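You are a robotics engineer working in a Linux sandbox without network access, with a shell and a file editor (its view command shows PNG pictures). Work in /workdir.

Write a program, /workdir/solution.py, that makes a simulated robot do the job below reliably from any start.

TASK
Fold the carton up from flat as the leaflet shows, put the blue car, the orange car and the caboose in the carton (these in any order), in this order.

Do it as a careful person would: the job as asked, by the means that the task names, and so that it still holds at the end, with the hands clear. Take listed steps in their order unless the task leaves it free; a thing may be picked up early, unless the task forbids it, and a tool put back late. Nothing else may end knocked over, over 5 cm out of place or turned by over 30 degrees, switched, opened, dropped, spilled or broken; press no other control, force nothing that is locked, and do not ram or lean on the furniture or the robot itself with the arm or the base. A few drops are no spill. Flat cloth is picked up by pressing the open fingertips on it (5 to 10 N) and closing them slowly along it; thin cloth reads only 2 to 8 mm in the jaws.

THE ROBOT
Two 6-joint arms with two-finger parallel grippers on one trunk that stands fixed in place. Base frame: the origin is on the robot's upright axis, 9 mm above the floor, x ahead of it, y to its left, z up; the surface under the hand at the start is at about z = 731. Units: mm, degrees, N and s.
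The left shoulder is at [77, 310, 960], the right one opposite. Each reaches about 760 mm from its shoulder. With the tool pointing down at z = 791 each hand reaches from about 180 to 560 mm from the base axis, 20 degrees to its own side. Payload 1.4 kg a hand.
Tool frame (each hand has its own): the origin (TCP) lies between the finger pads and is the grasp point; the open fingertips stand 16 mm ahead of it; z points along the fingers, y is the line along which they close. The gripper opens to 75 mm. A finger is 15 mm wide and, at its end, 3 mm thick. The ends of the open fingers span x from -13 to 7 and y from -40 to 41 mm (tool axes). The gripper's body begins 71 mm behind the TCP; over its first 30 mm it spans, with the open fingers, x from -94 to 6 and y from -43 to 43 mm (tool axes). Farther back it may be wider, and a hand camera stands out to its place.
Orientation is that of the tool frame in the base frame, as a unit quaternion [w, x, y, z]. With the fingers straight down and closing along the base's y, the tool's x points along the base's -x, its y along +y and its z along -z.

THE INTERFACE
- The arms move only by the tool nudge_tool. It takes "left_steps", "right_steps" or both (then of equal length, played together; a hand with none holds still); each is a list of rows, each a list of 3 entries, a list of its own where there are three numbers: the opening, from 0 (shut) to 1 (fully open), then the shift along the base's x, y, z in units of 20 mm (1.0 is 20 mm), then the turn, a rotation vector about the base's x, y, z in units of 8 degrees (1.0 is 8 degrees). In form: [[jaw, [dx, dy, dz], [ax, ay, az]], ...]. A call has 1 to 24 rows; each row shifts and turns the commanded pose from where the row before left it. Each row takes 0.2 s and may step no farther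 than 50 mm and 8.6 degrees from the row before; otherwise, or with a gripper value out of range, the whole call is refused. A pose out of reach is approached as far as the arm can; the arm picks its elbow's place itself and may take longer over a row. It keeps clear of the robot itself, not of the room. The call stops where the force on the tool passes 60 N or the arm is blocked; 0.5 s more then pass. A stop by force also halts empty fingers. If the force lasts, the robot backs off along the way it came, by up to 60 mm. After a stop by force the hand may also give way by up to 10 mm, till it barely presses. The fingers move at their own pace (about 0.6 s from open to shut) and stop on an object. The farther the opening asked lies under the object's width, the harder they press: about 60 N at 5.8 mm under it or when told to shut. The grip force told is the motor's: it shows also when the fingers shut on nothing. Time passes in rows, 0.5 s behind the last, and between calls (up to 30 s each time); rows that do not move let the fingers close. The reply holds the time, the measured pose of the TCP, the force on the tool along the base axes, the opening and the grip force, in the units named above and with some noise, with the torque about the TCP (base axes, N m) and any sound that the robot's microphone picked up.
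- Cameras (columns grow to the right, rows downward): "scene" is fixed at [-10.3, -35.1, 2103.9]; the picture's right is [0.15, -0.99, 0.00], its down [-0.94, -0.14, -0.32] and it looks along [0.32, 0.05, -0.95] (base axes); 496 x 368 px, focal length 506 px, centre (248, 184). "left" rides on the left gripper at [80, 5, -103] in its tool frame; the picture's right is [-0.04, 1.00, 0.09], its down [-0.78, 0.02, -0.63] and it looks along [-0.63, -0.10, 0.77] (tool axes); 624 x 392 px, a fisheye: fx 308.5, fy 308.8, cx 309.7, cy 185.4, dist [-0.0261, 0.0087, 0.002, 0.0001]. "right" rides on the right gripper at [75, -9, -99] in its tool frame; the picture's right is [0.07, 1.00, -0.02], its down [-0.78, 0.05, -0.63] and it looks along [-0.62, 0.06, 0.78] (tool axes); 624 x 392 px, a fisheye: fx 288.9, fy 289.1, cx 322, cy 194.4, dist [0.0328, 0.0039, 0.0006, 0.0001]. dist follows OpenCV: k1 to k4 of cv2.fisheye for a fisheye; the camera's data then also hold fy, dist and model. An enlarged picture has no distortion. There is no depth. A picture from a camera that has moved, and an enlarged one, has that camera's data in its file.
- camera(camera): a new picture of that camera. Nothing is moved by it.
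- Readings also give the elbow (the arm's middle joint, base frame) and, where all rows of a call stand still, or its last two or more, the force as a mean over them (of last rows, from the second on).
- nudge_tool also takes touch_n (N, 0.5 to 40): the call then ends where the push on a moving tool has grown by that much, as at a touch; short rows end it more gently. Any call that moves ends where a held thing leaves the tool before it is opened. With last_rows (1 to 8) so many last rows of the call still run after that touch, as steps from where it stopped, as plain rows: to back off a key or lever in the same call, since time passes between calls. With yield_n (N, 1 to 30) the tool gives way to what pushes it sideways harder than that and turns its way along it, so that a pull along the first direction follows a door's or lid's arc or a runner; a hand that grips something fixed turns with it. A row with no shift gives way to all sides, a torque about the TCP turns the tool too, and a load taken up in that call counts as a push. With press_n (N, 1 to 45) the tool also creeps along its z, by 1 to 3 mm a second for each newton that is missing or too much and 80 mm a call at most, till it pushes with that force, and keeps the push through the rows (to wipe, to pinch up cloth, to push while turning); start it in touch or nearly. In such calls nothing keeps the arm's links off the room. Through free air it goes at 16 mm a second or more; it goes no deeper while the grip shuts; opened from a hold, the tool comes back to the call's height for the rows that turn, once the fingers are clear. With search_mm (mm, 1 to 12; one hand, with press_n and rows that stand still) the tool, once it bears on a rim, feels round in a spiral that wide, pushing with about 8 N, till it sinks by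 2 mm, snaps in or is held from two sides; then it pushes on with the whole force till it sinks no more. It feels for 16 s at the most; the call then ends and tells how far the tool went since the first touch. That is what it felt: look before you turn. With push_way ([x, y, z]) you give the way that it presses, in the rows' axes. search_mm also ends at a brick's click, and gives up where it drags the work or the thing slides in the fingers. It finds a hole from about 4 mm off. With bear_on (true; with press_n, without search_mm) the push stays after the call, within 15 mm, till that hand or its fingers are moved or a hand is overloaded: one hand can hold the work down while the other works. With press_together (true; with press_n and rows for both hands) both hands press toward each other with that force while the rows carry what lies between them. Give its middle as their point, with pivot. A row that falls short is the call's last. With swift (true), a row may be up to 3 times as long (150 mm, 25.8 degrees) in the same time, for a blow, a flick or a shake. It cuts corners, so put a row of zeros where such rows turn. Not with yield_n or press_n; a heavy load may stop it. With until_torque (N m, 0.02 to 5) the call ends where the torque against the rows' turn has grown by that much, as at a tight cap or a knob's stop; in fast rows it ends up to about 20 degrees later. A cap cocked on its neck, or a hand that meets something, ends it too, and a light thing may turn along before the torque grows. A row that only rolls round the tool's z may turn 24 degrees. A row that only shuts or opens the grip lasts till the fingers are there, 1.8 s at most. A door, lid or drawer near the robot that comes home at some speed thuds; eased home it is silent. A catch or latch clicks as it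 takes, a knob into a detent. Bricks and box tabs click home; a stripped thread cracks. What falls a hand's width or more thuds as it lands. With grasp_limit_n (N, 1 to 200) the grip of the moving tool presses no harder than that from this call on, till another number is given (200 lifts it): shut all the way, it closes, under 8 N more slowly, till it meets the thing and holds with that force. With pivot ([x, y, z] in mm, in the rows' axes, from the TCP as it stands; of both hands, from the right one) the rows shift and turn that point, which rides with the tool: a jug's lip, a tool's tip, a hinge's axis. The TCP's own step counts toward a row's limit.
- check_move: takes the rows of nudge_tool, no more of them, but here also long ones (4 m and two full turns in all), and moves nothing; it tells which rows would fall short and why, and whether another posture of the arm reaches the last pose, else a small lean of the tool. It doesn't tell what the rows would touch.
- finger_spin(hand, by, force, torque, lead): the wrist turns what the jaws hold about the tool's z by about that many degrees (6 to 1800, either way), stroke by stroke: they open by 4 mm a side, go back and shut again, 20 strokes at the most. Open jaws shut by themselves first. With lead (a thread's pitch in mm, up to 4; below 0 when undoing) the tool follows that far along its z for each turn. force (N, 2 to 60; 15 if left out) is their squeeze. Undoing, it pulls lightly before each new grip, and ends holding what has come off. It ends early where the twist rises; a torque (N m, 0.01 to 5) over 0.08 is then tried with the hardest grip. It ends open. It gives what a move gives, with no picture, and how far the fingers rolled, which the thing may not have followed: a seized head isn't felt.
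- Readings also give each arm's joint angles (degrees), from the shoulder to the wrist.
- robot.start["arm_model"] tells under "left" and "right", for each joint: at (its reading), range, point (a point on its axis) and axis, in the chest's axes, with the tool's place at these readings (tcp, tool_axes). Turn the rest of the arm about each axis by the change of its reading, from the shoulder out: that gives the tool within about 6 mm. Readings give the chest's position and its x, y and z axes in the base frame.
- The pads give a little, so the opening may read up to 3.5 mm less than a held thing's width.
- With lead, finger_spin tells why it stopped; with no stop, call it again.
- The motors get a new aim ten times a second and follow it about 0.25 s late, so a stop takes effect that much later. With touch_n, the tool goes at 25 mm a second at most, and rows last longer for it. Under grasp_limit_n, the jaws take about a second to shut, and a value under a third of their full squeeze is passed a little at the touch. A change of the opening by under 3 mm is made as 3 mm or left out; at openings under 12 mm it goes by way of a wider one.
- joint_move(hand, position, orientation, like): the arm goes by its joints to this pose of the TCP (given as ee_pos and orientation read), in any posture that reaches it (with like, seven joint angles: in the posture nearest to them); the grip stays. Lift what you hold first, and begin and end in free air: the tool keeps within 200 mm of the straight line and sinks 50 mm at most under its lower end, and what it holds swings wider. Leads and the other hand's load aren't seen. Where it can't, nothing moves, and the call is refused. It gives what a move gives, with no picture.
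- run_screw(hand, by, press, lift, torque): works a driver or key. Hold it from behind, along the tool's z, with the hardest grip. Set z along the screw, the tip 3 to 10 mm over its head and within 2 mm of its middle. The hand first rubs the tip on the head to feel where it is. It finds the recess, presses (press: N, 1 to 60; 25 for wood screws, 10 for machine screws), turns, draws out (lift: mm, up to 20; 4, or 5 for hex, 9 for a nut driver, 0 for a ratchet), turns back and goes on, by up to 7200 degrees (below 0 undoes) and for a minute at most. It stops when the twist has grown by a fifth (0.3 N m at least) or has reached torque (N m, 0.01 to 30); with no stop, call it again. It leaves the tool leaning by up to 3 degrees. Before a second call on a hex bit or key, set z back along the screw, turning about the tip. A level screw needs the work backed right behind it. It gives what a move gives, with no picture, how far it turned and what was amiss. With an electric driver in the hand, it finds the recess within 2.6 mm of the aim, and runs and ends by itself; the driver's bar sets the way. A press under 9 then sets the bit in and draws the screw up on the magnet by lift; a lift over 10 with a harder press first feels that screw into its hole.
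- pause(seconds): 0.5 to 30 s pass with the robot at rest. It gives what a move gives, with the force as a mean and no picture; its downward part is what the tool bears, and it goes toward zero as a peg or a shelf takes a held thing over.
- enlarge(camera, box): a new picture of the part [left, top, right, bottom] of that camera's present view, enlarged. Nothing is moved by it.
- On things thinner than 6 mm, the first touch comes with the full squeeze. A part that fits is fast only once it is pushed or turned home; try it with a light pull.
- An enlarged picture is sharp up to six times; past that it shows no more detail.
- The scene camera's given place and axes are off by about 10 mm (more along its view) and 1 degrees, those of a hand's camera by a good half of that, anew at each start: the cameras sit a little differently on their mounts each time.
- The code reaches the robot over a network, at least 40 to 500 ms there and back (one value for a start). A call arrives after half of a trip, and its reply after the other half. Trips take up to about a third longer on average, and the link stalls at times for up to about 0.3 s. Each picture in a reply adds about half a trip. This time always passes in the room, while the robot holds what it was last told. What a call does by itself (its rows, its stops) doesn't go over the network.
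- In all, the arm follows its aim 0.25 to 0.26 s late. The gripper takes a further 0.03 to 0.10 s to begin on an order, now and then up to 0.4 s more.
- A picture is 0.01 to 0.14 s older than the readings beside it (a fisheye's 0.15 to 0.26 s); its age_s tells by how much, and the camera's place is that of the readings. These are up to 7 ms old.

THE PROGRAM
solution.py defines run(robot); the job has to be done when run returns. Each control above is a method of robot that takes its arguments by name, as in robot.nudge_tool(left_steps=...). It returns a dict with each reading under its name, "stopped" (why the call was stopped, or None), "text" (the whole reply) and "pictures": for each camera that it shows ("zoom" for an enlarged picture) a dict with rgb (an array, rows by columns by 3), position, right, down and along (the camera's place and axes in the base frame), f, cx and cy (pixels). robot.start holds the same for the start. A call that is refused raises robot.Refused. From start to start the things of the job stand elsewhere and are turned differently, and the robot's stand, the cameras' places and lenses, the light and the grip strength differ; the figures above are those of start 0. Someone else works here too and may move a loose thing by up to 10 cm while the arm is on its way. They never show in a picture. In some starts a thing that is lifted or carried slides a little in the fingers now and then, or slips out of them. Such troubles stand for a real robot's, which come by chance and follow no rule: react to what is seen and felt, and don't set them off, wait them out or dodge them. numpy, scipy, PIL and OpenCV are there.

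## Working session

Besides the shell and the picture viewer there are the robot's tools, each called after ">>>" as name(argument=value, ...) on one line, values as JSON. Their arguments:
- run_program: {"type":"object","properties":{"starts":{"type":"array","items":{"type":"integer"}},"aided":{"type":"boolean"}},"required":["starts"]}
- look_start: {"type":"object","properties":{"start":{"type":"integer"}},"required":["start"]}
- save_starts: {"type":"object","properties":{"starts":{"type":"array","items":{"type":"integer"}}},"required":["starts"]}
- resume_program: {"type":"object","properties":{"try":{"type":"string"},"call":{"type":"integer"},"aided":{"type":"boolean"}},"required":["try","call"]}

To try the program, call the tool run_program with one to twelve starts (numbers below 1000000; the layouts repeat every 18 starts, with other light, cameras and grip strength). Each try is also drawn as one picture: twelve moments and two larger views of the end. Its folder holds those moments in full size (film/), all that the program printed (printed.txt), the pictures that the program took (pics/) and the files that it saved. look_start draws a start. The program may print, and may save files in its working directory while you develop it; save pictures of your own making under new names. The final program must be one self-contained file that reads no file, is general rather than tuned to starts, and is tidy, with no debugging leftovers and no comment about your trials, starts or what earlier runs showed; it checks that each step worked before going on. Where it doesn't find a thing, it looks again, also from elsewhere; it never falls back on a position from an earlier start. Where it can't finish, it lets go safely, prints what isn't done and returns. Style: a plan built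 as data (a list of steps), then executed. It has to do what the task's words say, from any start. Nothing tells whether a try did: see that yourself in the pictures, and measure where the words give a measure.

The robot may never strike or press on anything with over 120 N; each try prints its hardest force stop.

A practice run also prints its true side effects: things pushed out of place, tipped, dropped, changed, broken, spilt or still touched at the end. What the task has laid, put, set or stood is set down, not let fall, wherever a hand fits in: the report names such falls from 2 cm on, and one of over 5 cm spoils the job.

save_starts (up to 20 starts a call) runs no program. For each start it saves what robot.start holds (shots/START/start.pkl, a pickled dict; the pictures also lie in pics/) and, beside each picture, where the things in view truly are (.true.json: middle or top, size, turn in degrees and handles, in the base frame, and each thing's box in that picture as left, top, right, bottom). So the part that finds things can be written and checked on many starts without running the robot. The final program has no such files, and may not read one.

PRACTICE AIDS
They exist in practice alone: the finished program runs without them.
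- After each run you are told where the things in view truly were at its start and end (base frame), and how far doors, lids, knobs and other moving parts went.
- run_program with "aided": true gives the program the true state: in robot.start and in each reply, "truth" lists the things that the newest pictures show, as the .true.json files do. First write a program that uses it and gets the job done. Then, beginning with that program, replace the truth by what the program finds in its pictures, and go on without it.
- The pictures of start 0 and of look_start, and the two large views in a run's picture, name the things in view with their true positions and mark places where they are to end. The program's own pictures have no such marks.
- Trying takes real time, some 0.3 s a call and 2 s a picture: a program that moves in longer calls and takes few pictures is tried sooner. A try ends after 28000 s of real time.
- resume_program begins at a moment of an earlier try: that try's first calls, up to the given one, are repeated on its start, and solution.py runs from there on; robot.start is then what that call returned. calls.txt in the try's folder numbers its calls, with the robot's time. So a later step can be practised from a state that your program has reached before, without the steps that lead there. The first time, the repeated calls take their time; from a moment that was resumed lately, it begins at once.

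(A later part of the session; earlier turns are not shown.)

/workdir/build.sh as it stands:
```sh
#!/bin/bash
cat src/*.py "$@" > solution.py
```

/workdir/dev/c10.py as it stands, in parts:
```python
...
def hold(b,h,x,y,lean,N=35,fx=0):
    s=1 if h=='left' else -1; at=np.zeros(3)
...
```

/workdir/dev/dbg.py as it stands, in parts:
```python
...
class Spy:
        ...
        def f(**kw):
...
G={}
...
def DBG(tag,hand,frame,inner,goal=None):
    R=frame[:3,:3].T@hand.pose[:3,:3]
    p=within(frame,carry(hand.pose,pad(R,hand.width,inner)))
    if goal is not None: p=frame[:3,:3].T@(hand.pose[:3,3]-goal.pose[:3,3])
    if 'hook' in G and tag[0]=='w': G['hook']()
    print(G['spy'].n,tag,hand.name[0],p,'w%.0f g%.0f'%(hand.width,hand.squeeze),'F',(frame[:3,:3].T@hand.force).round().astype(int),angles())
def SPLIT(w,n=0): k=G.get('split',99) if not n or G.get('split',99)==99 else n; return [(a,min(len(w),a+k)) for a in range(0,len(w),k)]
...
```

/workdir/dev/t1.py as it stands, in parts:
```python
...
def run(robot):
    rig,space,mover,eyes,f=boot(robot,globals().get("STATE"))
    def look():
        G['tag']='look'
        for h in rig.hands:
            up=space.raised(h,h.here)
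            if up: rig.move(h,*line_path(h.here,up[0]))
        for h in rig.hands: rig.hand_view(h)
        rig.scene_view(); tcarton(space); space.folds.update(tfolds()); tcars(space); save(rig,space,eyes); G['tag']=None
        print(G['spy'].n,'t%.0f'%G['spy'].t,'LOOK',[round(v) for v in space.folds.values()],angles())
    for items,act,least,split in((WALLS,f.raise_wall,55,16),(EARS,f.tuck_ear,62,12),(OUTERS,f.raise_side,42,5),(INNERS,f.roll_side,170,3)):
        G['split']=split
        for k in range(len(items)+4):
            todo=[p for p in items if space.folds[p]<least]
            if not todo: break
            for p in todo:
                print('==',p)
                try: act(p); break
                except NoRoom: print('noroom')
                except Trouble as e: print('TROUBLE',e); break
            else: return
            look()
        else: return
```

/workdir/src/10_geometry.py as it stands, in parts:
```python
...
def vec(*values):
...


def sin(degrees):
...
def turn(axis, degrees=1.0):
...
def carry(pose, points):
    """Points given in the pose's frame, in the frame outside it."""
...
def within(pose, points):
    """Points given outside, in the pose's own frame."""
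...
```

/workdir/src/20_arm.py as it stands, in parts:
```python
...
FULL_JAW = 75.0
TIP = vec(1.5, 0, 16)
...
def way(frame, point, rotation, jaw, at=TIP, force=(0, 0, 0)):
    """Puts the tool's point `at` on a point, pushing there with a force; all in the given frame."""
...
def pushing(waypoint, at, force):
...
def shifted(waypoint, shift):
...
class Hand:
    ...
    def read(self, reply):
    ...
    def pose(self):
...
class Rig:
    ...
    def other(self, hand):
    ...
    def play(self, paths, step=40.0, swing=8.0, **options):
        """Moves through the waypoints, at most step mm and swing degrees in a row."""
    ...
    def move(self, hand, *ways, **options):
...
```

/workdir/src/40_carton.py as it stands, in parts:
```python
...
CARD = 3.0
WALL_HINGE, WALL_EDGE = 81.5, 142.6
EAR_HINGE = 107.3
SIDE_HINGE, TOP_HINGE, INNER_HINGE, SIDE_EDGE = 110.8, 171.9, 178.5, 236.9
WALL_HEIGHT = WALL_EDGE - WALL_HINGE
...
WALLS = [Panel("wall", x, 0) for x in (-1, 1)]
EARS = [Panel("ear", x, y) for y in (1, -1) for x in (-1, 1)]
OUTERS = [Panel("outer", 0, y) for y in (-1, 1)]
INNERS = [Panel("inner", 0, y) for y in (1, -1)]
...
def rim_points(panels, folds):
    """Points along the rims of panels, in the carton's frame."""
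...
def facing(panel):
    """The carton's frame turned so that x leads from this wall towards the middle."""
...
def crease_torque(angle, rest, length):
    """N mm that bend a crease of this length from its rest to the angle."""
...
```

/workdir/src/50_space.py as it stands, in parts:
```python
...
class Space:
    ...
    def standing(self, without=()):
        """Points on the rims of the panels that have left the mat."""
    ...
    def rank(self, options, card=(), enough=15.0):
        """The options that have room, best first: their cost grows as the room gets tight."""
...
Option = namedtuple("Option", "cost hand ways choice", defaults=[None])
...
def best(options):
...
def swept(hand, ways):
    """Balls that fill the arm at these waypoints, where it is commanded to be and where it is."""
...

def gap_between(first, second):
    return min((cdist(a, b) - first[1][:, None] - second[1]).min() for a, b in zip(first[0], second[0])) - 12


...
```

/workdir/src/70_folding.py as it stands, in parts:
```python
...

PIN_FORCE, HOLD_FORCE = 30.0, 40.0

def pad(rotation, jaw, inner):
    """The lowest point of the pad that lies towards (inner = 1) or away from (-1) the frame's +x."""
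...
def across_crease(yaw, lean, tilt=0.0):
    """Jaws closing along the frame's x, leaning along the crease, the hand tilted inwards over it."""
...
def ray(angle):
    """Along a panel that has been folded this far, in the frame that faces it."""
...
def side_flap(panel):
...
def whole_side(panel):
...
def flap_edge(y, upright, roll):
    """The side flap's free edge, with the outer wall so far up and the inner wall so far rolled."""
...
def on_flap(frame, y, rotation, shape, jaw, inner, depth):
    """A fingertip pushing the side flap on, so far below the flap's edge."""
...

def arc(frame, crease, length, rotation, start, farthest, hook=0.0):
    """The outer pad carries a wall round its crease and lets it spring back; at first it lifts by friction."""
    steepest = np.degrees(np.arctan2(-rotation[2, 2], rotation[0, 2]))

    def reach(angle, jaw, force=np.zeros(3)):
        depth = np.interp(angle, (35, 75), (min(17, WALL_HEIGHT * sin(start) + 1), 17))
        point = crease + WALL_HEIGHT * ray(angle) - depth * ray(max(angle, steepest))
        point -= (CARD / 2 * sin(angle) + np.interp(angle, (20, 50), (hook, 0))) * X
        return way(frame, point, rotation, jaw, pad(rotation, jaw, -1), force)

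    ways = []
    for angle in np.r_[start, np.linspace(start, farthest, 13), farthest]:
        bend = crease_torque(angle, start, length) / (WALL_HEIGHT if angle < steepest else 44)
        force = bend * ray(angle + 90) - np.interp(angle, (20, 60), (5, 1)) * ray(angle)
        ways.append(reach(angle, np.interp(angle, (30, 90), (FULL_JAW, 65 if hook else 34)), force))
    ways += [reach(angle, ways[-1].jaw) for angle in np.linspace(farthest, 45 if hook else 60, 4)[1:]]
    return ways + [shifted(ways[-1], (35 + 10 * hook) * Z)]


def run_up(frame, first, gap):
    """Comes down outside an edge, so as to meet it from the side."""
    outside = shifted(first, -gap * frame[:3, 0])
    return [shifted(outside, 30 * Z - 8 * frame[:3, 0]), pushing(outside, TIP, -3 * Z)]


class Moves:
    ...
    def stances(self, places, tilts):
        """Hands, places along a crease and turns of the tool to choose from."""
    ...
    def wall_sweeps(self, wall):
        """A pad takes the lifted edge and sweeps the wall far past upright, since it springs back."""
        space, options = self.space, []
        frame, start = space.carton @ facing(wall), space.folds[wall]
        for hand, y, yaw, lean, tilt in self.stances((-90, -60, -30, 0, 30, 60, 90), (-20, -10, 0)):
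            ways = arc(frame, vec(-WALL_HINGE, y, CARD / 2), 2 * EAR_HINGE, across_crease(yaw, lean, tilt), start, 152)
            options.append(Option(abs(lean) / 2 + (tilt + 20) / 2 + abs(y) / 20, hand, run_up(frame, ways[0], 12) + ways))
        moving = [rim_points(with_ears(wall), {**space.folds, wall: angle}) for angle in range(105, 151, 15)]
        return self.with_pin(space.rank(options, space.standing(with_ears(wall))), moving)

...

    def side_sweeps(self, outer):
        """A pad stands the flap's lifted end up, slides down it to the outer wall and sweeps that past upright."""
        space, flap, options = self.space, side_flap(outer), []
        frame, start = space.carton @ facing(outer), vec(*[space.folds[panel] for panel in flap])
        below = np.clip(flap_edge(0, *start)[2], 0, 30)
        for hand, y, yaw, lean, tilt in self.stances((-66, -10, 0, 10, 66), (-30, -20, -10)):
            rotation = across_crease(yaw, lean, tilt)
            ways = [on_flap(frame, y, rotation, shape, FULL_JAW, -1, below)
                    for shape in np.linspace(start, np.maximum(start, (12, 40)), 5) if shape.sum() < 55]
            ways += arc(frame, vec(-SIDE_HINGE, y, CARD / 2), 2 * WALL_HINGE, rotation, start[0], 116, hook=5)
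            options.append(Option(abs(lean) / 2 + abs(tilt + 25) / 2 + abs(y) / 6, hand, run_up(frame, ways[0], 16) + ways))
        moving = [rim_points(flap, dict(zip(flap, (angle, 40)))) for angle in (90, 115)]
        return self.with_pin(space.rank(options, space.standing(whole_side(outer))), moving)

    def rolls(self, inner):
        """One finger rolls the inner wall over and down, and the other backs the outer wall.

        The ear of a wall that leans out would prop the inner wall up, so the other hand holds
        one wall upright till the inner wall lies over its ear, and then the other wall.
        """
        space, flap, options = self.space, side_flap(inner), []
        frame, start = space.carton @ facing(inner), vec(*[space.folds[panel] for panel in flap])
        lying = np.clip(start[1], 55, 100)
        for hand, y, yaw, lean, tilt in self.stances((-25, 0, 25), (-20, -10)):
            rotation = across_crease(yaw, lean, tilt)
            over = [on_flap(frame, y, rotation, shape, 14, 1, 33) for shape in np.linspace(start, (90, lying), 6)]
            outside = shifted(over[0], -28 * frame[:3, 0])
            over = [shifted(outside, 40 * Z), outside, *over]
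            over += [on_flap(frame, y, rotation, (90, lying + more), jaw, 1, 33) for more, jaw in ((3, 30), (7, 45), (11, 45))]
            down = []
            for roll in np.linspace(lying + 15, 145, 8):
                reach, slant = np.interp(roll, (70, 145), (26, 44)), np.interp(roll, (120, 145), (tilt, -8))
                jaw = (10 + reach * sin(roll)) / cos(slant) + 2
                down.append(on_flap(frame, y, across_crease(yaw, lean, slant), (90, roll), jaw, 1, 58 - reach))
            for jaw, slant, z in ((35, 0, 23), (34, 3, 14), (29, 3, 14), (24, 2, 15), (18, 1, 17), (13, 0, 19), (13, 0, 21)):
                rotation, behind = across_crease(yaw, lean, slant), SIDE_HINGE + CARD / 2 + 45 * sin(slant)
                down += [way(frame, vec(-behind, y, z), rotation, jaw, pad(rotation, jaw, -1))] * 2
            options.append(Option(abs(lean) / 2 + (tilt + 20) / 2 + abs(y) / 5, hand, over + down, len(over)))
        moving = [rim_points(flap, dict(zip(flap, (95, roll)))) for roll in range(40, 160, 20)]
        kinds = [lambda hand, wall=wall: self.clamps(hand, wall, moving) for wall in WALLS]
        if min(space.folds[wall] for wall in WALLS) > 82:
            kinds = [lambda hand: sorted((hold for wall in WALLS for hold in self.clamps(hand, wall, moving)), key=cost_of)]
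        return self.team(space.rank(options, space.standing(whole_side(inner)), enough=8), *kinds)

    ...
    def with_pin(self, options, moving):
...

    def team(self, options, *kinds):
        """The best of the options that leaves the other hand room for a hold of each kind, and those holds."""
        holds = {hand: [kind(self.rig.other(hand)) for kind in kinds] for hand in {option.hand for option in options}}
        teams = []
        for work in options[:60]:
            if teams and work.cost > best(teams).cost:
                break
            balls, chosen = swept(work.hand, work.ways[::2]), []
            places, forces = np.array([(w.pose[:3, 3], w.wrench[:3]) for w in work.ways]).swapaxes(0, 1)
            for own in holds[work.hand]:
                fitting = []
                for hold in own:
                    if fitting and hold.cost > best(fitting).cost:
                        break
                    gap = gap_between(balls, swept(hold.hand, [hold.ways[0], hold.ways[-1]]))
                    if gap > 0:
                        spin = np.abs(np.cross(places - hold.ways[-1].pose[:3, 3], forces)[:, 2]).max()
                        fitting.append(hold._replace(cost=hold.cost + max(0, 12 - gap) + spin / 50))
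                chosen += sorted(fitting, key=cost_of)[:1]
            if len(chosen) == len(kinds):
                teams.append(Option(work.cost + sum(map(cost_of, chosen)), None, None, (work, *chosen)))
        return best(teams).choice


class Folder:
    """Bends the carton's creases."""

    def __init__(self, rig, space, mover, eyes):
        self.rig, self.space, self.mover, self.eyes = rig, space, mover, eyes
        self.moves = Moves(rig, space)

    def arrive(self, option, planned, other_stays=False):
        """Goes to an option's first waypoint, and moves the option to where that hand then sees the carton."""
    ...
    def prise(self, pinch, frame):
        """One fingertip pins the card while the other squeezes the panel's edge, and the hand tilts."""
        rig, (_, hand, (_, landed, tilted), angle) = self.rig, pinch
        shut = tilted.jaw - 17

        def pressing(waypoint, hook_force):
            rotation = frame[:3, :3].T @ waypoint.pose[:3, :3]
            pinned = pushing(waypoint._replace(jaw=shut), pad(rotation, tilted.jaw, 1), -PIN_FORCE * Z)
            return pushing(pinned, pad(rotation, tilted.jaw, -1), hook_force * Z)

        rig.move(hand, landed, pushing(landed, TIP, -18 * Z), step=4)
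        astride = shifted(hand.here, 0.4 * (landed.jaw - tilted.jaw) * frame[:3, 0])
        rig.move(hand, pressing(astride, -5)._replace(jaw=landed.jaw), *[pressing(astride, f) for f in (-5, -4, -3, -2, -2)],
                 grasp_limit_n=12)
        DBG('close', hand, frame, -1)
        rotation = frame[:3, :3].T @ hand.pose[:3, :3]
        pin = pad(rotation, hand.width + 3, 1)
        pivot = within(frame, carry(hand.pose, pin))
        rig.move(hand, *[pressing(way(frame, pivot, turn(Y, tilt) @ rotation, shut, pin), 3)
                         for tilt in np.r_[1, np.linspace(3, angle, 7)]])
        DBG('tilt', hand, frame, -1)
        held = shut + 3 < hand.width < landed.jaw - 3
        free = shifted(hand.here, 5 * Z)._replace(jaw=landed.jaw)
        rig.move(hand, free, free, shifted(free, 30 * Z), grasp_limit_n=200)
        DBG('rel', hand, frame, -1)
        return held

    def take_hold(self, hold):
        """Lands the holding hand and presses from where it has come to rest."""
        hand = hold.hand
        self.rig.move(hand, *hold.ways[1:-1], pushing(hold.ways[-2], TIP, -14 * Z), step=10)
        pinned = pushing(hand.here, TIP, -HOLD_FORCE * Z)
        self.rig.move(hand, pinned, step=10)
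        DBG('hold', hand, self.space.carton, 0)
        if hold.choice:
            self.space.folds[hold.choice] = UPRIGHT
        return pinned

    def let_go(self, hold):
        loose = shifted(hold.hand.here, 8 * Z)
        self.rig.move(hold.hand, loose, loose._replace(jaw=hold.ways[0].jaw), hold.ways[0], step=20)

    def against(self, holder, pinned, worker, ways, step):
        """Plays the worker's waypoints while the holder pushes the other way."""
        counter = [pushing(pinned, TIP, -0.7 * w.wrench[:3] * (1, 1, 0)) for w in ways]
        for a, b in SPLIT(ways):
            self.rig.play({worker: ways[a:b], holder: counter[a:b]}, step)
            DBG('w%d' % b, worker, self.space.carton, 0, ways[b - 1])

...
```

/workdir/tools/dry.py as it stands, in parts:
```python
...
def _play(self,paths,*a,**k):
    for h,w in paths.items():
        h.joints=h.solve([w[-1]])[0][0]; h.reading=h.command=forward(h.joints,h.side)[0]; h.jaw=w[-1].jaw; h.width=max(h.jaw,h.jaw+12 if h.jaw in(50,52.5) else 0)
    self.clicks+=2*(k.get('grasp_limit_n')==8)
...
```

>>> resume_program(try="047_start0", call=181, aided=true)

```text
start 0: the program ran to its end; ended at 730 s after 238 calls; force stops 1, the hardest at 60 N; side effects: none; picture: runs/048_start0/film.png
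truly, at the start (base frame, mm): carton middle [407.0, 32.0, 741.0], turned -93.0 degrees; blue car middle [557.0, -308.0, 764.0], turned -135.0 degrees; carton inside top [411.0, 32.0, 743.0], turned -93.0 degrees; orange car middle [407.0, -367.0, 762.0], turned 41.0 degrees; caboose middle [376.0, 389.0, 768.0], turned -83.0 degrees; carton right front ear middle [288.0, -106.0, 741.0], turned to -0.0 degrees (shut 90.0, open 0.0); carton right wall top middle [397.0, -143.0, 741.0], turned to 0.0 degrees (shut 90.0, open 0.0); carton right inner wall middle [395.0, -177.0, 741.0], turned to 0.0 degrees (shut 90.0, open 0.0); carton right outer wall middle [399.0, -109.0, 741.0], turned to 0.0 degrees (shut 90.0, open 0.0); carton front wall middle [295.0, 38.0, 741.0], turned to -0.0 degrees (shut 90.0, open 0.0); carton left inner wall middle [419.0, 240.0, 741.0], turned to 0.0 degrees (shut 90.0, open 0.0); carton right back ear middle [509.0, -119.0, 741.0], turned to -0.0 degrees (shut 90.0, open 0.0); stock box kit board middle [403.0, 30.0, 735.0], turned -82.0 degrees; carton left front ear middle [305.0, 183.0, 741.0], turned to -0.0 degrees (shut 90.0, open 0.0); carton left wall top middle [417.0, 207.0, 741.0], turned to -0.0 degrees (shut 90.0, open 0.0); carton left outer wall middle [415.0, 173.0, 741.0], turned to 0.0 degrees (shut 90.0, open 0.0)
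truly, at the end (base frame, mm): carton middle [475.0, 40.0, 741.0], turned -93.0 degrees; blue car middle [557.0, -307.0, 764.0], turned -135.0 degrees; carton inside top [479.0, 39.0, 743.0], turned -93.0 degrees; orange car middle [407.0, -366.0, 762.0], turned 41.0 degrees; caboose middle [375.0, 390.0, 768.0], turned -83.0 degrees; carton left inner wall middle [481.0, 162.0, 812.0], turned to 61.8 degrees (shut 90.0, open 0.0); carton left front ear middle [425.0, 156.0, 781.0], turned to 80.5 degrees (shut 90.0, open 0.0); carton left wall top middle [483.0, 187.0, 793.0], turned to 35.4 degrees (shut 90.0, open 0.0); carton left outer wall middle [482.0, 169.0, 766.0], turned to 52.5 degrees (shut 90.0, open 0.0); carton left back ear middle [537.0, 152.0, 781.0], turned to 78.2 degrees (shut 90.0, open 0.0); carton front wall middle [384.0, 44.0, 770.0], turned to 71.5 degrees (shut 90.0, open 0.0); carton right inner wall middle [466.0, -132.0, 816.0], turned to 24.4 degrees (shut 90.0, open 0.0); carton right back ear middle [525.0, -76.0, 781.0], turned to 81.6 degrees (shut 90.0, open 0.0); carton right wall top middle [467.0, -118.0, 786.0], turned to 0.7 degrees (shut 90.0, open 0.0); stock box kit board middle [402.0, 31.0, 735.0], turned -82.0 degrees; carton right outer wall middle [468.0, -93.0, 762.0], turned to 43.1 degrees (shut 90.0, open 0.0)
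truly, parts that move: carton right front ear turns from 90 (shut) to 0 (open) degrees: -0 at the start, -4.2 to 145.3 on the way, 79.9 at the end; carton right wall top turns from 90 (shut) to 0 (open) degrees: 0 at the start, -1.4 to 6.7 on the way, 0.7 at the end; carton right inner wall turns from 90 (shut) to 0 (open) degrees: 0 at the start, 0 to 61.2 on the way, 24.4 at the end; carton right outer wall turns from 90 (shut) to 0 (open) degrees: 0 at the start, -0.3 to 98.9 on the way, 43.1 at the end; carton front wall turns from 90 (shut) to 0 (open) degrees: -0 at the start, -0 to 137 on the way, 71.5 at the end; carton left inner wall turns from 90 (shut) to 0 (open) degrees: 0 at the start, 0 to 122.2 on the way, 61.8 at the end; carton right back ear turns from 90 (shut) to 0 (open) degrees: -0 at the start, -15.5 to 148.4 on the way, 81.6 at the end; carton left front ear turns from 90 (shut) to 0 (open) degrees: -0 at the start, -4.2 to 146.3 on the way, 80.5 at the end
=109 liw=67 low=77 lwt=36
361 hold r [ 72.9 -81.6 -15.4] w5 g1 F [-4 -1 30] bw=87 fw=82 lbe=88 lfe=87 liw=79 low=78 lwt=34 rbe=84 rfe=80 c=(433, 43, 741, -92)
362 d4 l [ -2.3 -19.3  16.1] w45 g0 F [ 3 -5 18] fw=85 lbe=89 lfe=89 liw=103 low=87 lwt=46
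363 d8 l [ -2.5 -21.   13.1] w37 g0 F [-4 -4 16] lbe=90 liw=105 low=88 lwt=49
364 d12 l [ -2.2 -21.8   9.3] w33 g0 F [-5 -5 12] lfe=90 liw=110 low=89 lwt=53
365 d16 l [ -1.8 -21.7   6.6] w24 g0 F [  4 -11   9] liw=109
366 d20 l [ -1.6 -21.5   3. ] w12 g0 F [  6 -12   0] liw=108 lwt=52
367 d22 l [ -1.5 -21.4   1.6] w12 g0 F [  0 -11  -3] 
369 seat l [-0.8 84.4  7.5] w0 g0 F [-2 -8 18] lfe=89 liw=106 low=88 lwt=53
372 seat l [ 0.  84.3  5.7] w0 g34 F [  1 -10  21] 
375 seat l [ 0.5 83.6  3.7] w0 g31 F [ -3 -10  20] lwt=52 rbe=85
378 seat l [-0.3 83.4  0.7] w0 g23 F [  2 -12  21] liw=104 lwt=53 c=(433, 44, 741, -92)
380 off l [  1.7 100.6  84.4] w26 g0 F [ 2  0 -3] lbe=86 lfe=82 liw=71 low=54 lwt=32 c=(434, 44, 741, -92)
386 t681 LOOK [74, 76, 81, 78, 80, 82, 46, 53, 104, 25] bw=76 fw=74 lbe=78 lfe=81 low=53 rbe=82 c=(433, 44, 741, -92)
== Panel(kind='inner', x=0, y=1)
394 hold r [-86.  -79.   -5.7] w5 g1 F [ 1  1 30] bw=75 fw=85 lfe=84 liw=70 low=51 rfe=82 row=44 c=(436, 44, 741, -93)
400 w3 l [-2.6 -1.5 -0.7] w14 g0 F [0 2 2] fw=84 liw=71 low=52
401 w6 l [-2.7 -0.8  2.4] w14 g0 F [1 3 9] lbe=106 lfe=87 liw=68 low=74 lwt=34
402 w9 l [ -1.5 -12.   11.2] w30 g0 F [ 2 -1 18] bw=85 lbe=127 lfe=90 liw=62 low=89 lwt=39 c=(436, 43, 741, -93)
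403 w11 l [ -1.7 -20.7  19.8] w44 g0 F [ 0 -3 24] lbe=124 lfe=89 liw=59 low=86 lwt=44 c=(436, 44, 741, -93)
410 hold r [ 74.8 -85.  -13. ] w5 g1 F [ 0  0 27] bw=87 fw=80 lwt=47 rbe=84 rfe=80
411 d4 l [ -5.3 -21.6  26.5] w46 g0 F [-2  4 35] bw=92 fw=81 lbe=131 lfe=95 liw=56 low=91 lwt=49 rbe=89
412 d8 l [ -6.1 -20.9  29.3] w37 g0 F [ 2  3 45] liw=52 lwt=53
413 d12 l [ -5.9 -18.6  35.3] w33 g0 F [-7  1 59] fw=82 lfe=94 liw=38 low=90 lwt=66
  ! 414 stopped in row 3 (left hand): the force on the tool passed its limit at 60 N (the readings are from after the stop); the commanded pose is now the measured one
TROUBLE stopped in row 3 (left hand): the force on the tool passed its limit at 60 N (the readings are from after the stop); the commanded pose is now the measured one
419 t730 LOOK [72, 87, 80, 78, 80, 82, 43, 52, 97, 25] bw=87 fw=72 lbe=78 lfe=80 liw=62 low=52 lwt=35 rbe=82 row=43 c=(475, 40, 741, -93)
== Panel(kind='inner', x=0, y=1)
noroom
== Panel(kind='inner', x=0, y=-1)
noroom
```

```bash
cd /workdir; head -72 runs/048_start0/printed.txt
```

```text
== Panel(kind='outer', x=0, y=-1)
192 close r [-240.2    3.7   -5.6] w67 g15 F [ 2 -3 28] bw=59 fw=56 lbe=78 lfe=81 rbe=82 rfe=80 c=(408, 30, 741, -93)
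193 tilt r [-218.4    2.6   36.6] w55 g7 F [-1  1 23] rbe=105 riw=45 rwt=1 c=(407, 31, 741, -93)
194 rel r [-228.1    1.    72.9] w75 g0 F [ 0 -1 -2] rbe=100 rfe=79 riw=17 rwt=0 c=(410, 34, 741, -91)
199 t360 LOOK [56, 60, 80, 78, 79, 82, 0, 0, 0, 17] bw=60 lfe=80 rbe=82
== Panel(kind='outer', x=0, y=-1)
206 close r [-238.2    1.8   -5.5] w64 g12 F [ 3 -2 26] c=(410, 33, 741, -91)
207 tilt r [-215.6    0.5   34.7] w55 g7 F [ 0  1 25] rbe=123 riw=61 rwt=4
208 rel r [-223.8   -2.1   71.9] w75 g0 F [ 1 -2 -3] bw=59 rbe=102 riw=28 rwt=0 c=(413, 38, 741, -89)
213 t381 LOOK [56, 60, 80, 78, 79, 82, 0, 0, 0, 28] bw=60 rbe=82
== Panel(kind='outer', x=0, y=-1)
221 hold l [10.3 33.8 -6.2] w0 g46 F [ 1 -5 29] 
227 w5 r [-1.7  5.6  1. ] w75 g0 F [ 2 -1 -4] riw=39 row=2 rwt=5
228 w10 r [-3.   2.  -0.4] w75 g2 F [ 1 -4 -5] riw=42 row=10 rwt=7
229 w15 r [-2.8 -1.5 -2. ] w72 g1 F [ 1 -4 -2] riw=28 row=54 rwt=3
  ! 230 stopped in row 6 (right hand): the held thing left the tool; the commanded pose is now the measured one
231 w20 r [-2.9 -0.9  0.5] w65 g2 F [ 3 -3  6] bw=61 fw=58 rbe=108 rfe=106 riw=20 row=99 rwt=-1 c=(413, 39, 741, -89)
232 w25 r [-0.6  0.6 -3.4] w65 g0 F [ 8  2 -3] bw=60 fw=57 rbe=82 rfe=80 riw=21 row=53
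233 w26 r [ 1.6  0.3 -3.8] w65 g0 F [ 0  0 -3] riw=24 rwt=1
239 t425 LOOK [57, 60, 80, 78, 80, 82, 53, 0, 0, 25] 
== Panel(kind='outer', x=0, y=1)
246 close l [-239.9   -4.1   -5.4] w67 g15 F [ 2  3 28] lbe=77
247 tilt l [-217.5   -3.3   38.7] w59 g8 F [ 4  4 24] lbe=122 liw=41 lwt=7
248 rel l [-222.6   -1.3   76.9] w75 g0 F [-1  1 -2] lbe=102 liw=15 lwt=0 rbe=81 rfe=79 row=52 c=(416, 35, 741, -91)
255 close l [-237.2    0.9   -4.2] w64 g15 F [ 2 -2 23] lbe=78
256 tilt l [-214.6    1.    36.1] w53 g10 F [-1  1 19] lbe=104 liw=59 lwt=3 c=(415, 35, 741, -92)
257 rel l [-224.9    4.2   78.6] w75 g0 F [ 0  1 -3] lbe=95 liw=25 lwt=0 row=51 c=(418, 29, 741, -94)
262 t466 LOOK [57, 60, 80, 78, 79, 81, 51, 0, 25, 25] lbe=78
== Panel(kind='outer', x=0, y=1)
270 hold r [  7.4 -35.7 -11. ] w0 g40 F [-1 -1 30] 
276 w5 l [-0.5 -3.3  0.7] w75 g1 F [ 1  3 -4] liw=39 lwt=6
277 w10 l [ 0.7 -2.6  0.4] w75 g1 F [ 7  5 -4] liw=38 low=12 lwt=7
278 w15 l [-0.1  1.1 -2.3] w72 g1 F [ 1  4 -3] liw=26 low=54 lwt=3
  ! 279 stopped in row 6 (left hand): the held thing left the tool; the commanded pose is now the measured one
280 w20 l [-1.3  2.1 -0.6] w64 g2 F [-8  5  3] bw=61 fw=58 lbe=106 lfe=105 liw=20 low=98 lwt=-1
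281 w25 l [ 2.3 -1.  -1.3] w64 g0 F [3 0 0] bw=60 lbe=78 lfe=81 liw=24 low=52 lwt=1
282 w26 l [ 0.4 -0.1 -3.8] w64 g0 F [ 0  0 -4] 
288 t509 LOOK [58, 60, 81, 78, 79, 81, 51, 52, 25, 25] 
== Panel(kind='inner', x=0, y=1)
294 hold r [-86.3 -79.2  -4.7] w6 g1 F [-2  1 30] fw=86 lfe=84 low=50 rfe=84 row=49 c=(418, 30, 741, -94)
300 w3 l [-2.   0.9  2.8] w14 g0 F [-5  1  1] liw=28 lwt=2
301 w6 l [-1.2 -0.7  0.6] w14 g0 F [ 5  2 -1] lbe=83 lfe=88 liw=29 low=78
302 w9 l [-0.8  0.1  2.6] w30 g0 F [2 0 4] lbe=100 lfe=90 liw=43 low=90 lwt=8
303 w11 l [-0.3 -1.5  5. ] w45 g0 F [-2  0  6] lbe=101 liw=47 lwt=10
311 hold r [ 72.7 -57.3 -15.3] w5 g1 F [ 0  1 31] bw=87 fw=82 lbe=90 lfe=91 liw=48 rbe=85 rfe=80 row=48 c=(419, 29, 741, -94)
312 d4 l [-0.6  4.3  4.2] w48 g0 F [ 0  5 11] fw=76 lbe=94 lfe=92 liw=80 low=91 lwt=12
313 d8 l [-5.1  0.1 19.4] w38 g0 F [ 0  9 35] fw=78 lbe=99 lfe=91 liw=94
314 d12 l [-5.7 -2.  25.9] w35 g0 F [ 0  3 42] fw=79 lbe=97 liw=103 lwt=19
315 d16 l [-5.1 -1.7 20.8] w25 g18 F [ 4 -2 37] fw=81 lbe=90 lfe=90 liw=115 low=90 lwt=23
316 d20 l [-4.3 -0.9 17.8] w15 g23 F [ 2  0 29] fw=83 liw=120 lwt=39
  ! 317 stopped in row 2 (left hand): the held thing left the tool; the commanded pose is now the measured one
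318 d22 l [-2.1 -1.2  4.4] w12 g5 F [1 0 8] fw=84 liw=122 lwt=52
320 seat l [ -3.4 104.5   0.2] w11 g5 F [-3  1 11] liw=120 lwt=58
323 seat l [ -3.6 108.1   7.8] w8 g42 F [-2  0 28] lwt=59 c=(420, 30, 741, -94)
326 seat l [ -1.8 108.1   0. ] w9 g15 F [ 1 -1 21] bw=86 liw=119 lwt=61 rbe=84
329 seat l [ -5.3 109.    3.2] w9 g33 F [ 2 -1 32] bw=87 liw=120 lwt=60 rbe=85 c=(420, 31, 741, -94)
331 off l [ -0.2 105.3  87.3] w27 g0 F [-6  1 -1] bw=86 lbe=85 lfe=81 liw=71 low=54 lwt=32 rbe=84 c=(419, 30, 741, -94)
337 t597 LOOK [74, 75, 80, 78, 80, 82, 47, 53, 103, 25] bw=75 fw=74 lbe=78 lfe=80 low=53 rbe=82 row=47 c=(431, 43, 741, -91)
== Panel(kind='inner', x=0, y=1)
345 hold r [-84.5 -76.9  -3. ] w5 g2 F [-1  0 30] fw=86 lfe=84 liw=70 low=50 rfe=83 row=46 c=(433, 43, 741, -92)
351 w3 l [-4.  -1.4  1.5] w14 g0 F [-4  1  2] fw=85 c=(433, 42, 741, -92)
352 w6 l [-3.8  0.3  3.4] w14 g0 F [-8  2  4] lbe=95 lfe=86 low=66
353 w9 l [-3.  -9.  12.8] w29 g0 F [ 0  0 16] lbe=113 lfe=88 liw=69 low=80 lwt=33
354 w11 l [ -2.6 -17.4  21.7] w44 g0 F [ 0 -1 23] lbe=109 liw=67 low=77 lwt=36
361 hold r [ 72.9 -81.6 -15.4] w5 g1 F [-4 -1 30] bw=87 fw=82 lbe=88 lfe=87 liw=79 low=78 lwt=34 rbe=84 rfe=80 c=(433, 43, 741, -92)
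362 d4 l [ -2.3 -19.3  16.1] w45 g0 F [ 3 -5 18] fw=85 lbe=89 lfe=89 liw=103 low=87 lwt=46
363 d8 l [ -2.5 -21.   13.1] w37 g0 F [-4 -4 16] lbe=90 liw=105 low=88 lwt=49
364 d12 l [ -2.2 -21.8   9.3] w33 g0 F [-5 -5 12] lfe=90 liw=110 low=89 lwt=53
365 d16 l [ -1.8 -21.7   6.6] w24 g0 F [  4 -11   9] liw=109
366 d20 l [ -1.6 -21.5   3. ] w12 g0 F [  6 -12   0] liw=108 lwt=52
367 d22 l [ -1.5 -21.4   1.6] w12 g0 F [  0 -11  -3] 
369 seat l [-0.8 84.4  7.5] w0 g0 F [-2 -8 18] lfe=89 liw=106 low=88 lwt=53
```

```bash
cd /workdir
python3 - <<'EOF'
p='src/70_folding.py'; s=open(p).read()
a=s.index('def arc('); b=s.index('def run_up')
s=s[:a]+'''def arc(frame, crease, length, rotation, angles, jaws, deepest=17.0, hook=0.0):
    """The outer pad carries a wall round its crease; at first it lifts the edge by friction."""
    start, steepest = angles[0], np.degrees(np.arctan2(-rotation[2, 2], rotation[0, 2]))
    ways = []
    for angle, before in zip(angles, np.r_[start, angles]):
        jaw = np.interp(angle, (30, 90), jaws)
        depth = np.interp(angle, (35, 75), (min(deepest, WALL_HEIGHT * sin(start) + 1), deepest))
        point = crease + WALL_HEIGHT * ray(angle) - depth * ray(max(angle, steepest))
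        point -= (CARD / 2 * sin(angle) + np.interp(angle, (20, 50), (hook, 0))) * X
        bend = crease_torque(angle, start, length) / (WALL_HEIGHT - deepest * (angle > steepest))
        force = bend * ray(angle + 90) - np.interp(angle, (20, 60), (5, 1)) * ray(angle)
        ways.append(way(frame, point, rotation, jaw, pad(rotation, jaw, -1), force * (angle >= before)))
    return ways


def splinted(frame, y, yaw, lean, upright, heading, jaw, push):
    """The jaws round the side flap down to just past its top crease, so that only this crease can bend."""
    rotation = across_crease(yaw, lean, heading - 90)
    point = vec(-SIDE_HINGE, y, CARD / 2) + (WALL_HEIGHT - 5) * ray(upright)
    return way(frame, point, rotation, jaw, pad(rotation, 0, 1), push * ray(upright + 90))


'''+s[b:]
s=s.replace('''            ways = arc(frame, vec(-WALL_HINGE, y, CARD / 2), 2 * EAR_HINGE, across_crease(yaw, lean, tilt), start, 152)
            options.append(Option(abs(lean) / 2 + (tilt + 20) / 2 + abs(y) / 20, hand, run_up(frame, ways[0], 12) + ways))
''','''            ways = arc(frame, vec(-WALL_HINGE, y, CARD / 2), 2 * EAR_HINGE, across_crease(yaw, lean, tilt), angles, (75, 34))
            ways = run_up(frame, ways[0], 12) + ways + [shifted(ways[-1], 35 * Z)]
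            options.append(Option(abs(lean) / 2 + (tilt + 20) / 2 + abs(y) / 20, hand, ways))
''')
s=s.replace('''        frame, start = space.carton @ facing(wall), space.folds[wall]
''','''        frame, start = space.carton @ facing(wall), space.folds[wall]
        angles = np.r_[start, np.linspace(start, 152, 13), 152, 125, 95, 60]
''')
a=s.index('    def side_sweeps'); b=s.index('    def rolls')
s=s[:a]+'''    def side_sweeps(self, outer):
        """A pad stands the flap's lifted end up, slides down it to the outer wall and raises that.

        The jaws then break the top crease, which would otherwise stay stiff and keep the tabs
        out of their slots, and bend the outer wall past upright.
        """
        space, flap, options = self.space, side_flap(outer), []
        frame, start = space.carton @ facing(outer), vec(*[space.folds[panel] for panel in flap])
        below = np.clip(flap_edge(0, *start)[2], 0, 30)
        for hand, y, yaw, lean, tilt in self.stances((-10, 0, 10), (-30, -20, -10)):
            rotation, crease = across_crease(yaw, lean, tilt), vec(-SIDE_HINGE, y, CARD / 2)
            ways = [on_flap(frame, y, rotation, shape, FULL_JAW, -1, below)
                    for shape in np.linspace(start, np.maximum(start, (12, 40)), 5) if shape.sum() < 55]
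            ways += arc(frame, crease, 2 * WALL_HINGE, rotation, np.r_[start[0], np.linspace(start[0], 68, 8)], (75, 40), 6, 5)
            ways += [splinted(frame, y, yaw, lean, *stage) for stage in (
                (76, 70, 14, 1), *[(70, 70, 0, 0)] * 3, (58, 80, 0, -4), (45, 90, 0, -7), (30, 100, 0, -7),
                *[(15, 106, 0, -8)] * 2, (45, 100, 0, 0), (75, 98, 0, 3), *[(110, 104, 0, 8)] * 2,
                (80, 90, 0, 2), (58, 80, 0, 0), (58, 80, 30, 0))]
            ways = run_up(frame, ways[0], 16) + ways + [shifted(ways[-1], -80 * ways[-1].pose[:3, 2])]
            options.append(Option(abs(lean) / 2 + abs(tilt + 25) / 2 + abs(y) / 6, hand, ways))
        moving = [rim_points(flap, dict(zip(flap, (110, 0))))]
        return self.with_pin(space.rank(options, space.standing(whole_side(outer))), moving)

'''+s[b:]
a=s.index('    def team'); b=s.index('class Folder')
s=s[:a]+'''    def team(self, options, *kinds):
        """The best of the options that leaves the other hand room for a hold of each kind, and those holds."""
        holds, teams = {}, []
        for work in options[:60]:
            if teams and work.cost > best(teams).cost - 5 * len(kinds):
                break
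            if work.hand not in holds:
                holds[work.hand] = [kind(self.rig.other(work.hand)) for kind in kinds]
            chosen = [partner(work, own) for own in holds[work.hand]]
            if all(chosen):
                teams.append(Option(work.cost + sum(map(cost_of, chosen)), None, None, (work, *chosen)))
        return best(teams).choice


def partner(work, holds):
    """The hold that best keeps out of the working arm's way and keeps the carton from spinning."""
    if not holds:
        return None
    places, forces = np.array([(w.pose[:3, 3], w.wrench[:3]) for w in work.ways]).swapaxes(0, 1)
    levers = places - np.array([hold.ways[-1].pose[None, :3, 3] for hold in holds])
    costs = np.abs(np.cross(levers, forces)[..., 2]).max(1) / 50 + list(map(cost_of, holds))
    held = swept(holds[0].hand, [hold.ways[k] for hold in holds for k in (0, -1)])
    gaps = ball_gaps(held, swept(work.hand, work.ways[::2])).reshape(len(holds), -1).min(1)
    costs += np.where(gaps > 0, np.maximum(0, 12 - gaps), np.inf)
    return holds[costs.argmin()]._replace(cost=costs.min()) if gaps.max() > 0 else None


'''+s[b:]
a=s.index('    def let_go'); b=s.index('    def against')
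s=s[:a]+'''    def let_go(self, hold):
        loose = shifted(hold.ways[-1], 8 * Z)
        self.rig.move(hold.hand, hold.ways[-2], loose, loose._replace(jaw=hold.ways[0].jaw), hold.ways[0], step=20)

'''+s[b:]
s=s.replace('''self.rig.play({worker: ways[a:b], holder: counter[a:b]}, step)
''','''self.rig.play({worker: ways[a:b], holder: counter[a:b]}, step, grasp_limit_n=CARD_GRIP)
''').replace('grasp_limit_n=200','grasp_limit_n=CARD_GRIP').replace('PIN_FORCE, HOLD_FORCE = 30.0, 40.0','HOLD_FORCE = 40.0\nCARD_GRIP = 30.0').replace('PIN_FORCE','HOLD_FORCE')
a=s.index('        def pressing(waypoint'); b=s.index('    def take_hold')
s=s[:a]+'''        def pressing(waypoint, hook_force, tilt=0.0):
            rotation, force = frame[:3, :3].T @ waypoint.pose[:3, :3], 10 * sin(tilt) * frame[:3, 0] - HOLD_FORCE * Z
            pinned = pushing(waypoint._replace(jaw=shut), pad(rotation, tilted.jaw, 1), force)
            return pushing(pinned, pad(rotation, tilted.jaw, -1), hook_force * Z)

        rig.move(hand, landed, pushing(landed, TIP, -18 * Z), step=4)
        astride = shifted(hand.here, 0.4 * (landed.jaw - tilted.jaw) * frame[:3, 0])
        rig.move(hand, pressing(astride, -5)._replace(jaw=landed.jaw), *[pressing(astride, f) for f in (-5, -4, -3, -2, -2)],
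                 grasp_limit_n=10)
        DBG('close', hand, frame, -1)
        rotation = frame[:3, :3].T @ hand.pose[:3, :3]
        pin = pad(rotation, hand.width + 3, 1)
        pivot = within(frame, carry(hand.pose, pin))
        tilting = [pressing(way(frame, pivot, turn(Y, tilt) @ rotation, shut, pin), 3, tilt)
                   for tilt in np.r_[1, np.linspace(3, angle, 7)]]
        rig.move(hand, *tilting)
        DBG('tilt', hand, frame, -1)
        held = shut + 2 < hand.width < landed.jaw - 3
        free = shifted(tilting[-1], (6 - pivot[2]) * Z)._replace(jaw=landed.jaw)
        rig.move(hand, free, free, shifted(free, 30 * Z), grasp_limit_n=CARD_GRIP)
        DBG('rel', hand, frame, -1)
        return held

'''+s[b:]
s=s.replace("shut = tilted.jaw - 17","shut = tilted.jaw - 21")
s=s.replace("        lying = np.clip(start[1], 55, 100)\n","        lying = 55\n").replace("for shape in np.linspace(start, (90, lying), 6)]","for shape in np.linspace(np.minimum(start, (90, lying)), (90, lying), 6)]")
open(p,'w').write(s)
p='src/50_space.py'; s=open(p).read()
s=s.replace('''def gap_between(first, second):
    return min((cdist(a, b) - first[1][:, None] - second[1]).min() for a, b in zip(first[0], second[0])) - 12
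''','''def ball_gaps(first, second):
    """The room to spare between each ball of one arm and the other arm."""
    return np.min([(cdist(a, b) - second[1]).min(1) for a, b in zip(first[0], second[0])], 0) - first[1] - 12


def gap_between(first, second):
    return ball_gaps(first, second).min()
''')
open(p,'w').write(s)
p='dev/dbg.py'; s=open(p).read()
s=s.replace(""".astype(int),angles())""",""".astype(int),'H%.0f'%G['rig'].other(hand).force[2],angles())""")
open(p,'w').write(s)
EOF
cat > tmp/prof.py <<'EOF'
import cProfile,pstats,sys
sys.argv=sys.argv[1:]
cProfile.run(open(sys.argv[0]).read(),'tmp/prof.out'); pstats.Stats('tmp/prof.out').sort_stats('cumtime').print_stats(22)
EOF
OMP_NUM_THREADS=1 python3 tmp/prof.py tmp/a.py 0 | cut -c1-150 | grep -v '^$'
```

```text
0 [407.  32.] -3 Pl8 Pr22 l20+11 l59+22 r20+12 r22+9 Pr1 Pl0 l0+11+21 r12+11 19s
Tue Jan  5 01:12:41 2027    tmp/prof.out
         7960265 function calls (7933581 primitive calls) in 19.078 seconds
   Ordered by: cumulative time
   List reduced from 2602 to 22 due to restriction <22>
   ncalls  tottime  percall  cumtime  percall filename:lineno(function)
    524/1    0.005    0.000   19.100   19.100 {built-in method builtins.exec}
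        4    0.008    0.002   14.782    3.695 src/70_folding.py:339(tuck_ear)
        4    0.150    0.037   14.566    3.642 src/70_folding.py:116(ear_sweeps)
        6    0.009    0.002   13.464    2.244 <string>:3(team)
        6    0.001    0.000   13.455    2.242 src/70_folding.py:222(team)
        4    0.000    0.000   12.302    3.076 src/70_folding.py:219(with_pin)
       58    0.074    0.001   11.337    0.195 src/70_folding.py:236(partner)
       87    2.755    0.032   10.610    0.122 src/50_space.py:88(ball_gaps)
      214    6.547    0.031    6.547    0.031 {built-in method scipy.spatial._distance_pybind.cdist_euclidean}
        2    0.005    0.002    3.209    1.604 src/70_folding.py:349(roll_side)
    25306    3.165    0.000    3.165    0.000 {method 'reduce' of 'numpy.ufunc' objects}
        2    0.027    0.014    3.051    1.526 src/70_folding.py:164(rolls)
       71    0.019    0.000    2.780    0.039 src/50_space.py:44(rank)
      104    0.081    0.001    2.763    0.027 src/50_space.py:24(margins)
    45024    0.200    0.000    2.458    0.000 src/20_arm.py:90(way)
     1872    0.002    0.000    2.230    0.001 {method 'min' of 'numpy.ndarray' objects}
    46040    0.143    0.000    2.189    0.000 src/20_arm.py:96(pushing)
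        5    0.001    0.000    1.264    0.253 src/70_folding.py:220(<lambda>)
        5    0.069    0.014    1.262    0.252 src/70_folding.py:197(pins)
```

```bash
cd /workdir && sed -i 's/h.jaw in(50,52.5)/h.jaw in(46,48.5)/' tools/dry.py && python3 - <<'EOF'
p='src/70_folding.py'; s=open(p).read()
a=s.index('    held = swept(holds[0].hand'); b=s.index('class Folder')
s=s[:a]+'''    balls, fitting = swept(work.hand, work.ways[::2]), []
    for batch in np.array_split(np.argsort(costs), len(holds) // 30 + 1):
        if fitting and best(fitting).cost < costs[batch[0]]:
            break
        held = swept(holds[0].hand, [holds[k].ways[end] for k in batch for end in (0, -1)])
        gaps = ball_gaps(held, balls).reshape(len(batch), -1).min(1)
        fitting += [holds[k]._replace(cost=costs[k] + max(0, 12 - gap)) for k, gap in zip(batch, gaps) if gap > 0]
    return min(fitting, key=cost_of, default=None)


'''+s[b:]
open(p,'w').write(s)
EOF
OMP_NUM_THREADS=1 python3 tmp/prof.py tmp/a.py 0 | cut -c1-150 | grep -v '^$' | head -20; ./build.sh dev/dbg.py dev/state.py dev/t1.py
```

```text
0 [407.  32.] -3 Pl8 l13+19 Pr22 r24+13 l14+6 l16+12 r13+6 r19+6 Pr1 r4+18 Pl0 l3+19 l0+24+32 r0+12 35s
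Tue Jan  5 01:13:25 2027    tmp/prof.out
         20006358 function calls (19979387 primitive calls) in 35.520 seconds
   Ordered by: cumulative time
   List reduced from 2615 to 22 due to restriction <22>
   ncalls  tottime  percall  cumtime  percall filename:lineno(function)
    524/1    0.005    0.000   35.568   35.568 {built-in method builtins.exec}
       10    0.012    0.001   21.662    2.166 <string>:3(team)
       10    0.004    0.000   21.650    2.165 src/70_folding.py:222(team)
        8    0.000    0.000   20.435    2.554 src/70_folding.py:219(with_pin)
      304    0.370    0.001   17.319    0.057 src/70_folding.py:236(partner)
        2    0.010    0.005   16.732    8.366 src/70_folding.py:338(raise_wall)
        2    0.009    0.004   16.161    8.080 src/70_folding.py:104(wall_sweeps)
     2962    1.873    0.001   13.905    0.005 src/50_space.py:88(ball_gaps)
     5995   12.892    0.002   12.892    0.002 {built-in method scipy.spatial._distance_pybind.cdist_euclidean}
        2    0.008    0.004    8.428    4.214 src/70_folding.py:347(raise_side)
        2    0.019    0.010    8.059    4.030 src/70_folding.py:141(side_sweeps)
      105    0.044    0.000    6.661    0.063 src/50_space.py:44(rank)
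      154    0.150    0.001    6.620    0.043 src/50_space.py:24(margins)
```

```bash
cd /workdir && python3 - <<'EOF'
p='dev/t1.py'; s=open(p).read()
s=s.replace("    for items,act,least,split in((WALLS,f.raise_wall,55,16),(EARS,f.tuck_ear,62,12),(OUTERS,f.raise_side,42,5),(INNERS,f.roll_side,170,3)):","    for items,act,least,split,extra in((WALLS,f.raise_wall,50,16,3),(EARS,f.tuck_ear,62,12,3),(OUTERS,f.raise_side,42,4,2),(INNERS,f.roll_side,170,6,0)):")
s=s.replace("range(len(items)+4):","range(len(items)+extra+1):").replace("            if not todo: break\n","            if not todo: break\n            if k-(len(items)-len(todo))>extra: return\n")
open(p,'w').write(s)
EOF
./build.sh dev/dbg.py dev/state.py dev/t1.py
```

```text
(no output)
```

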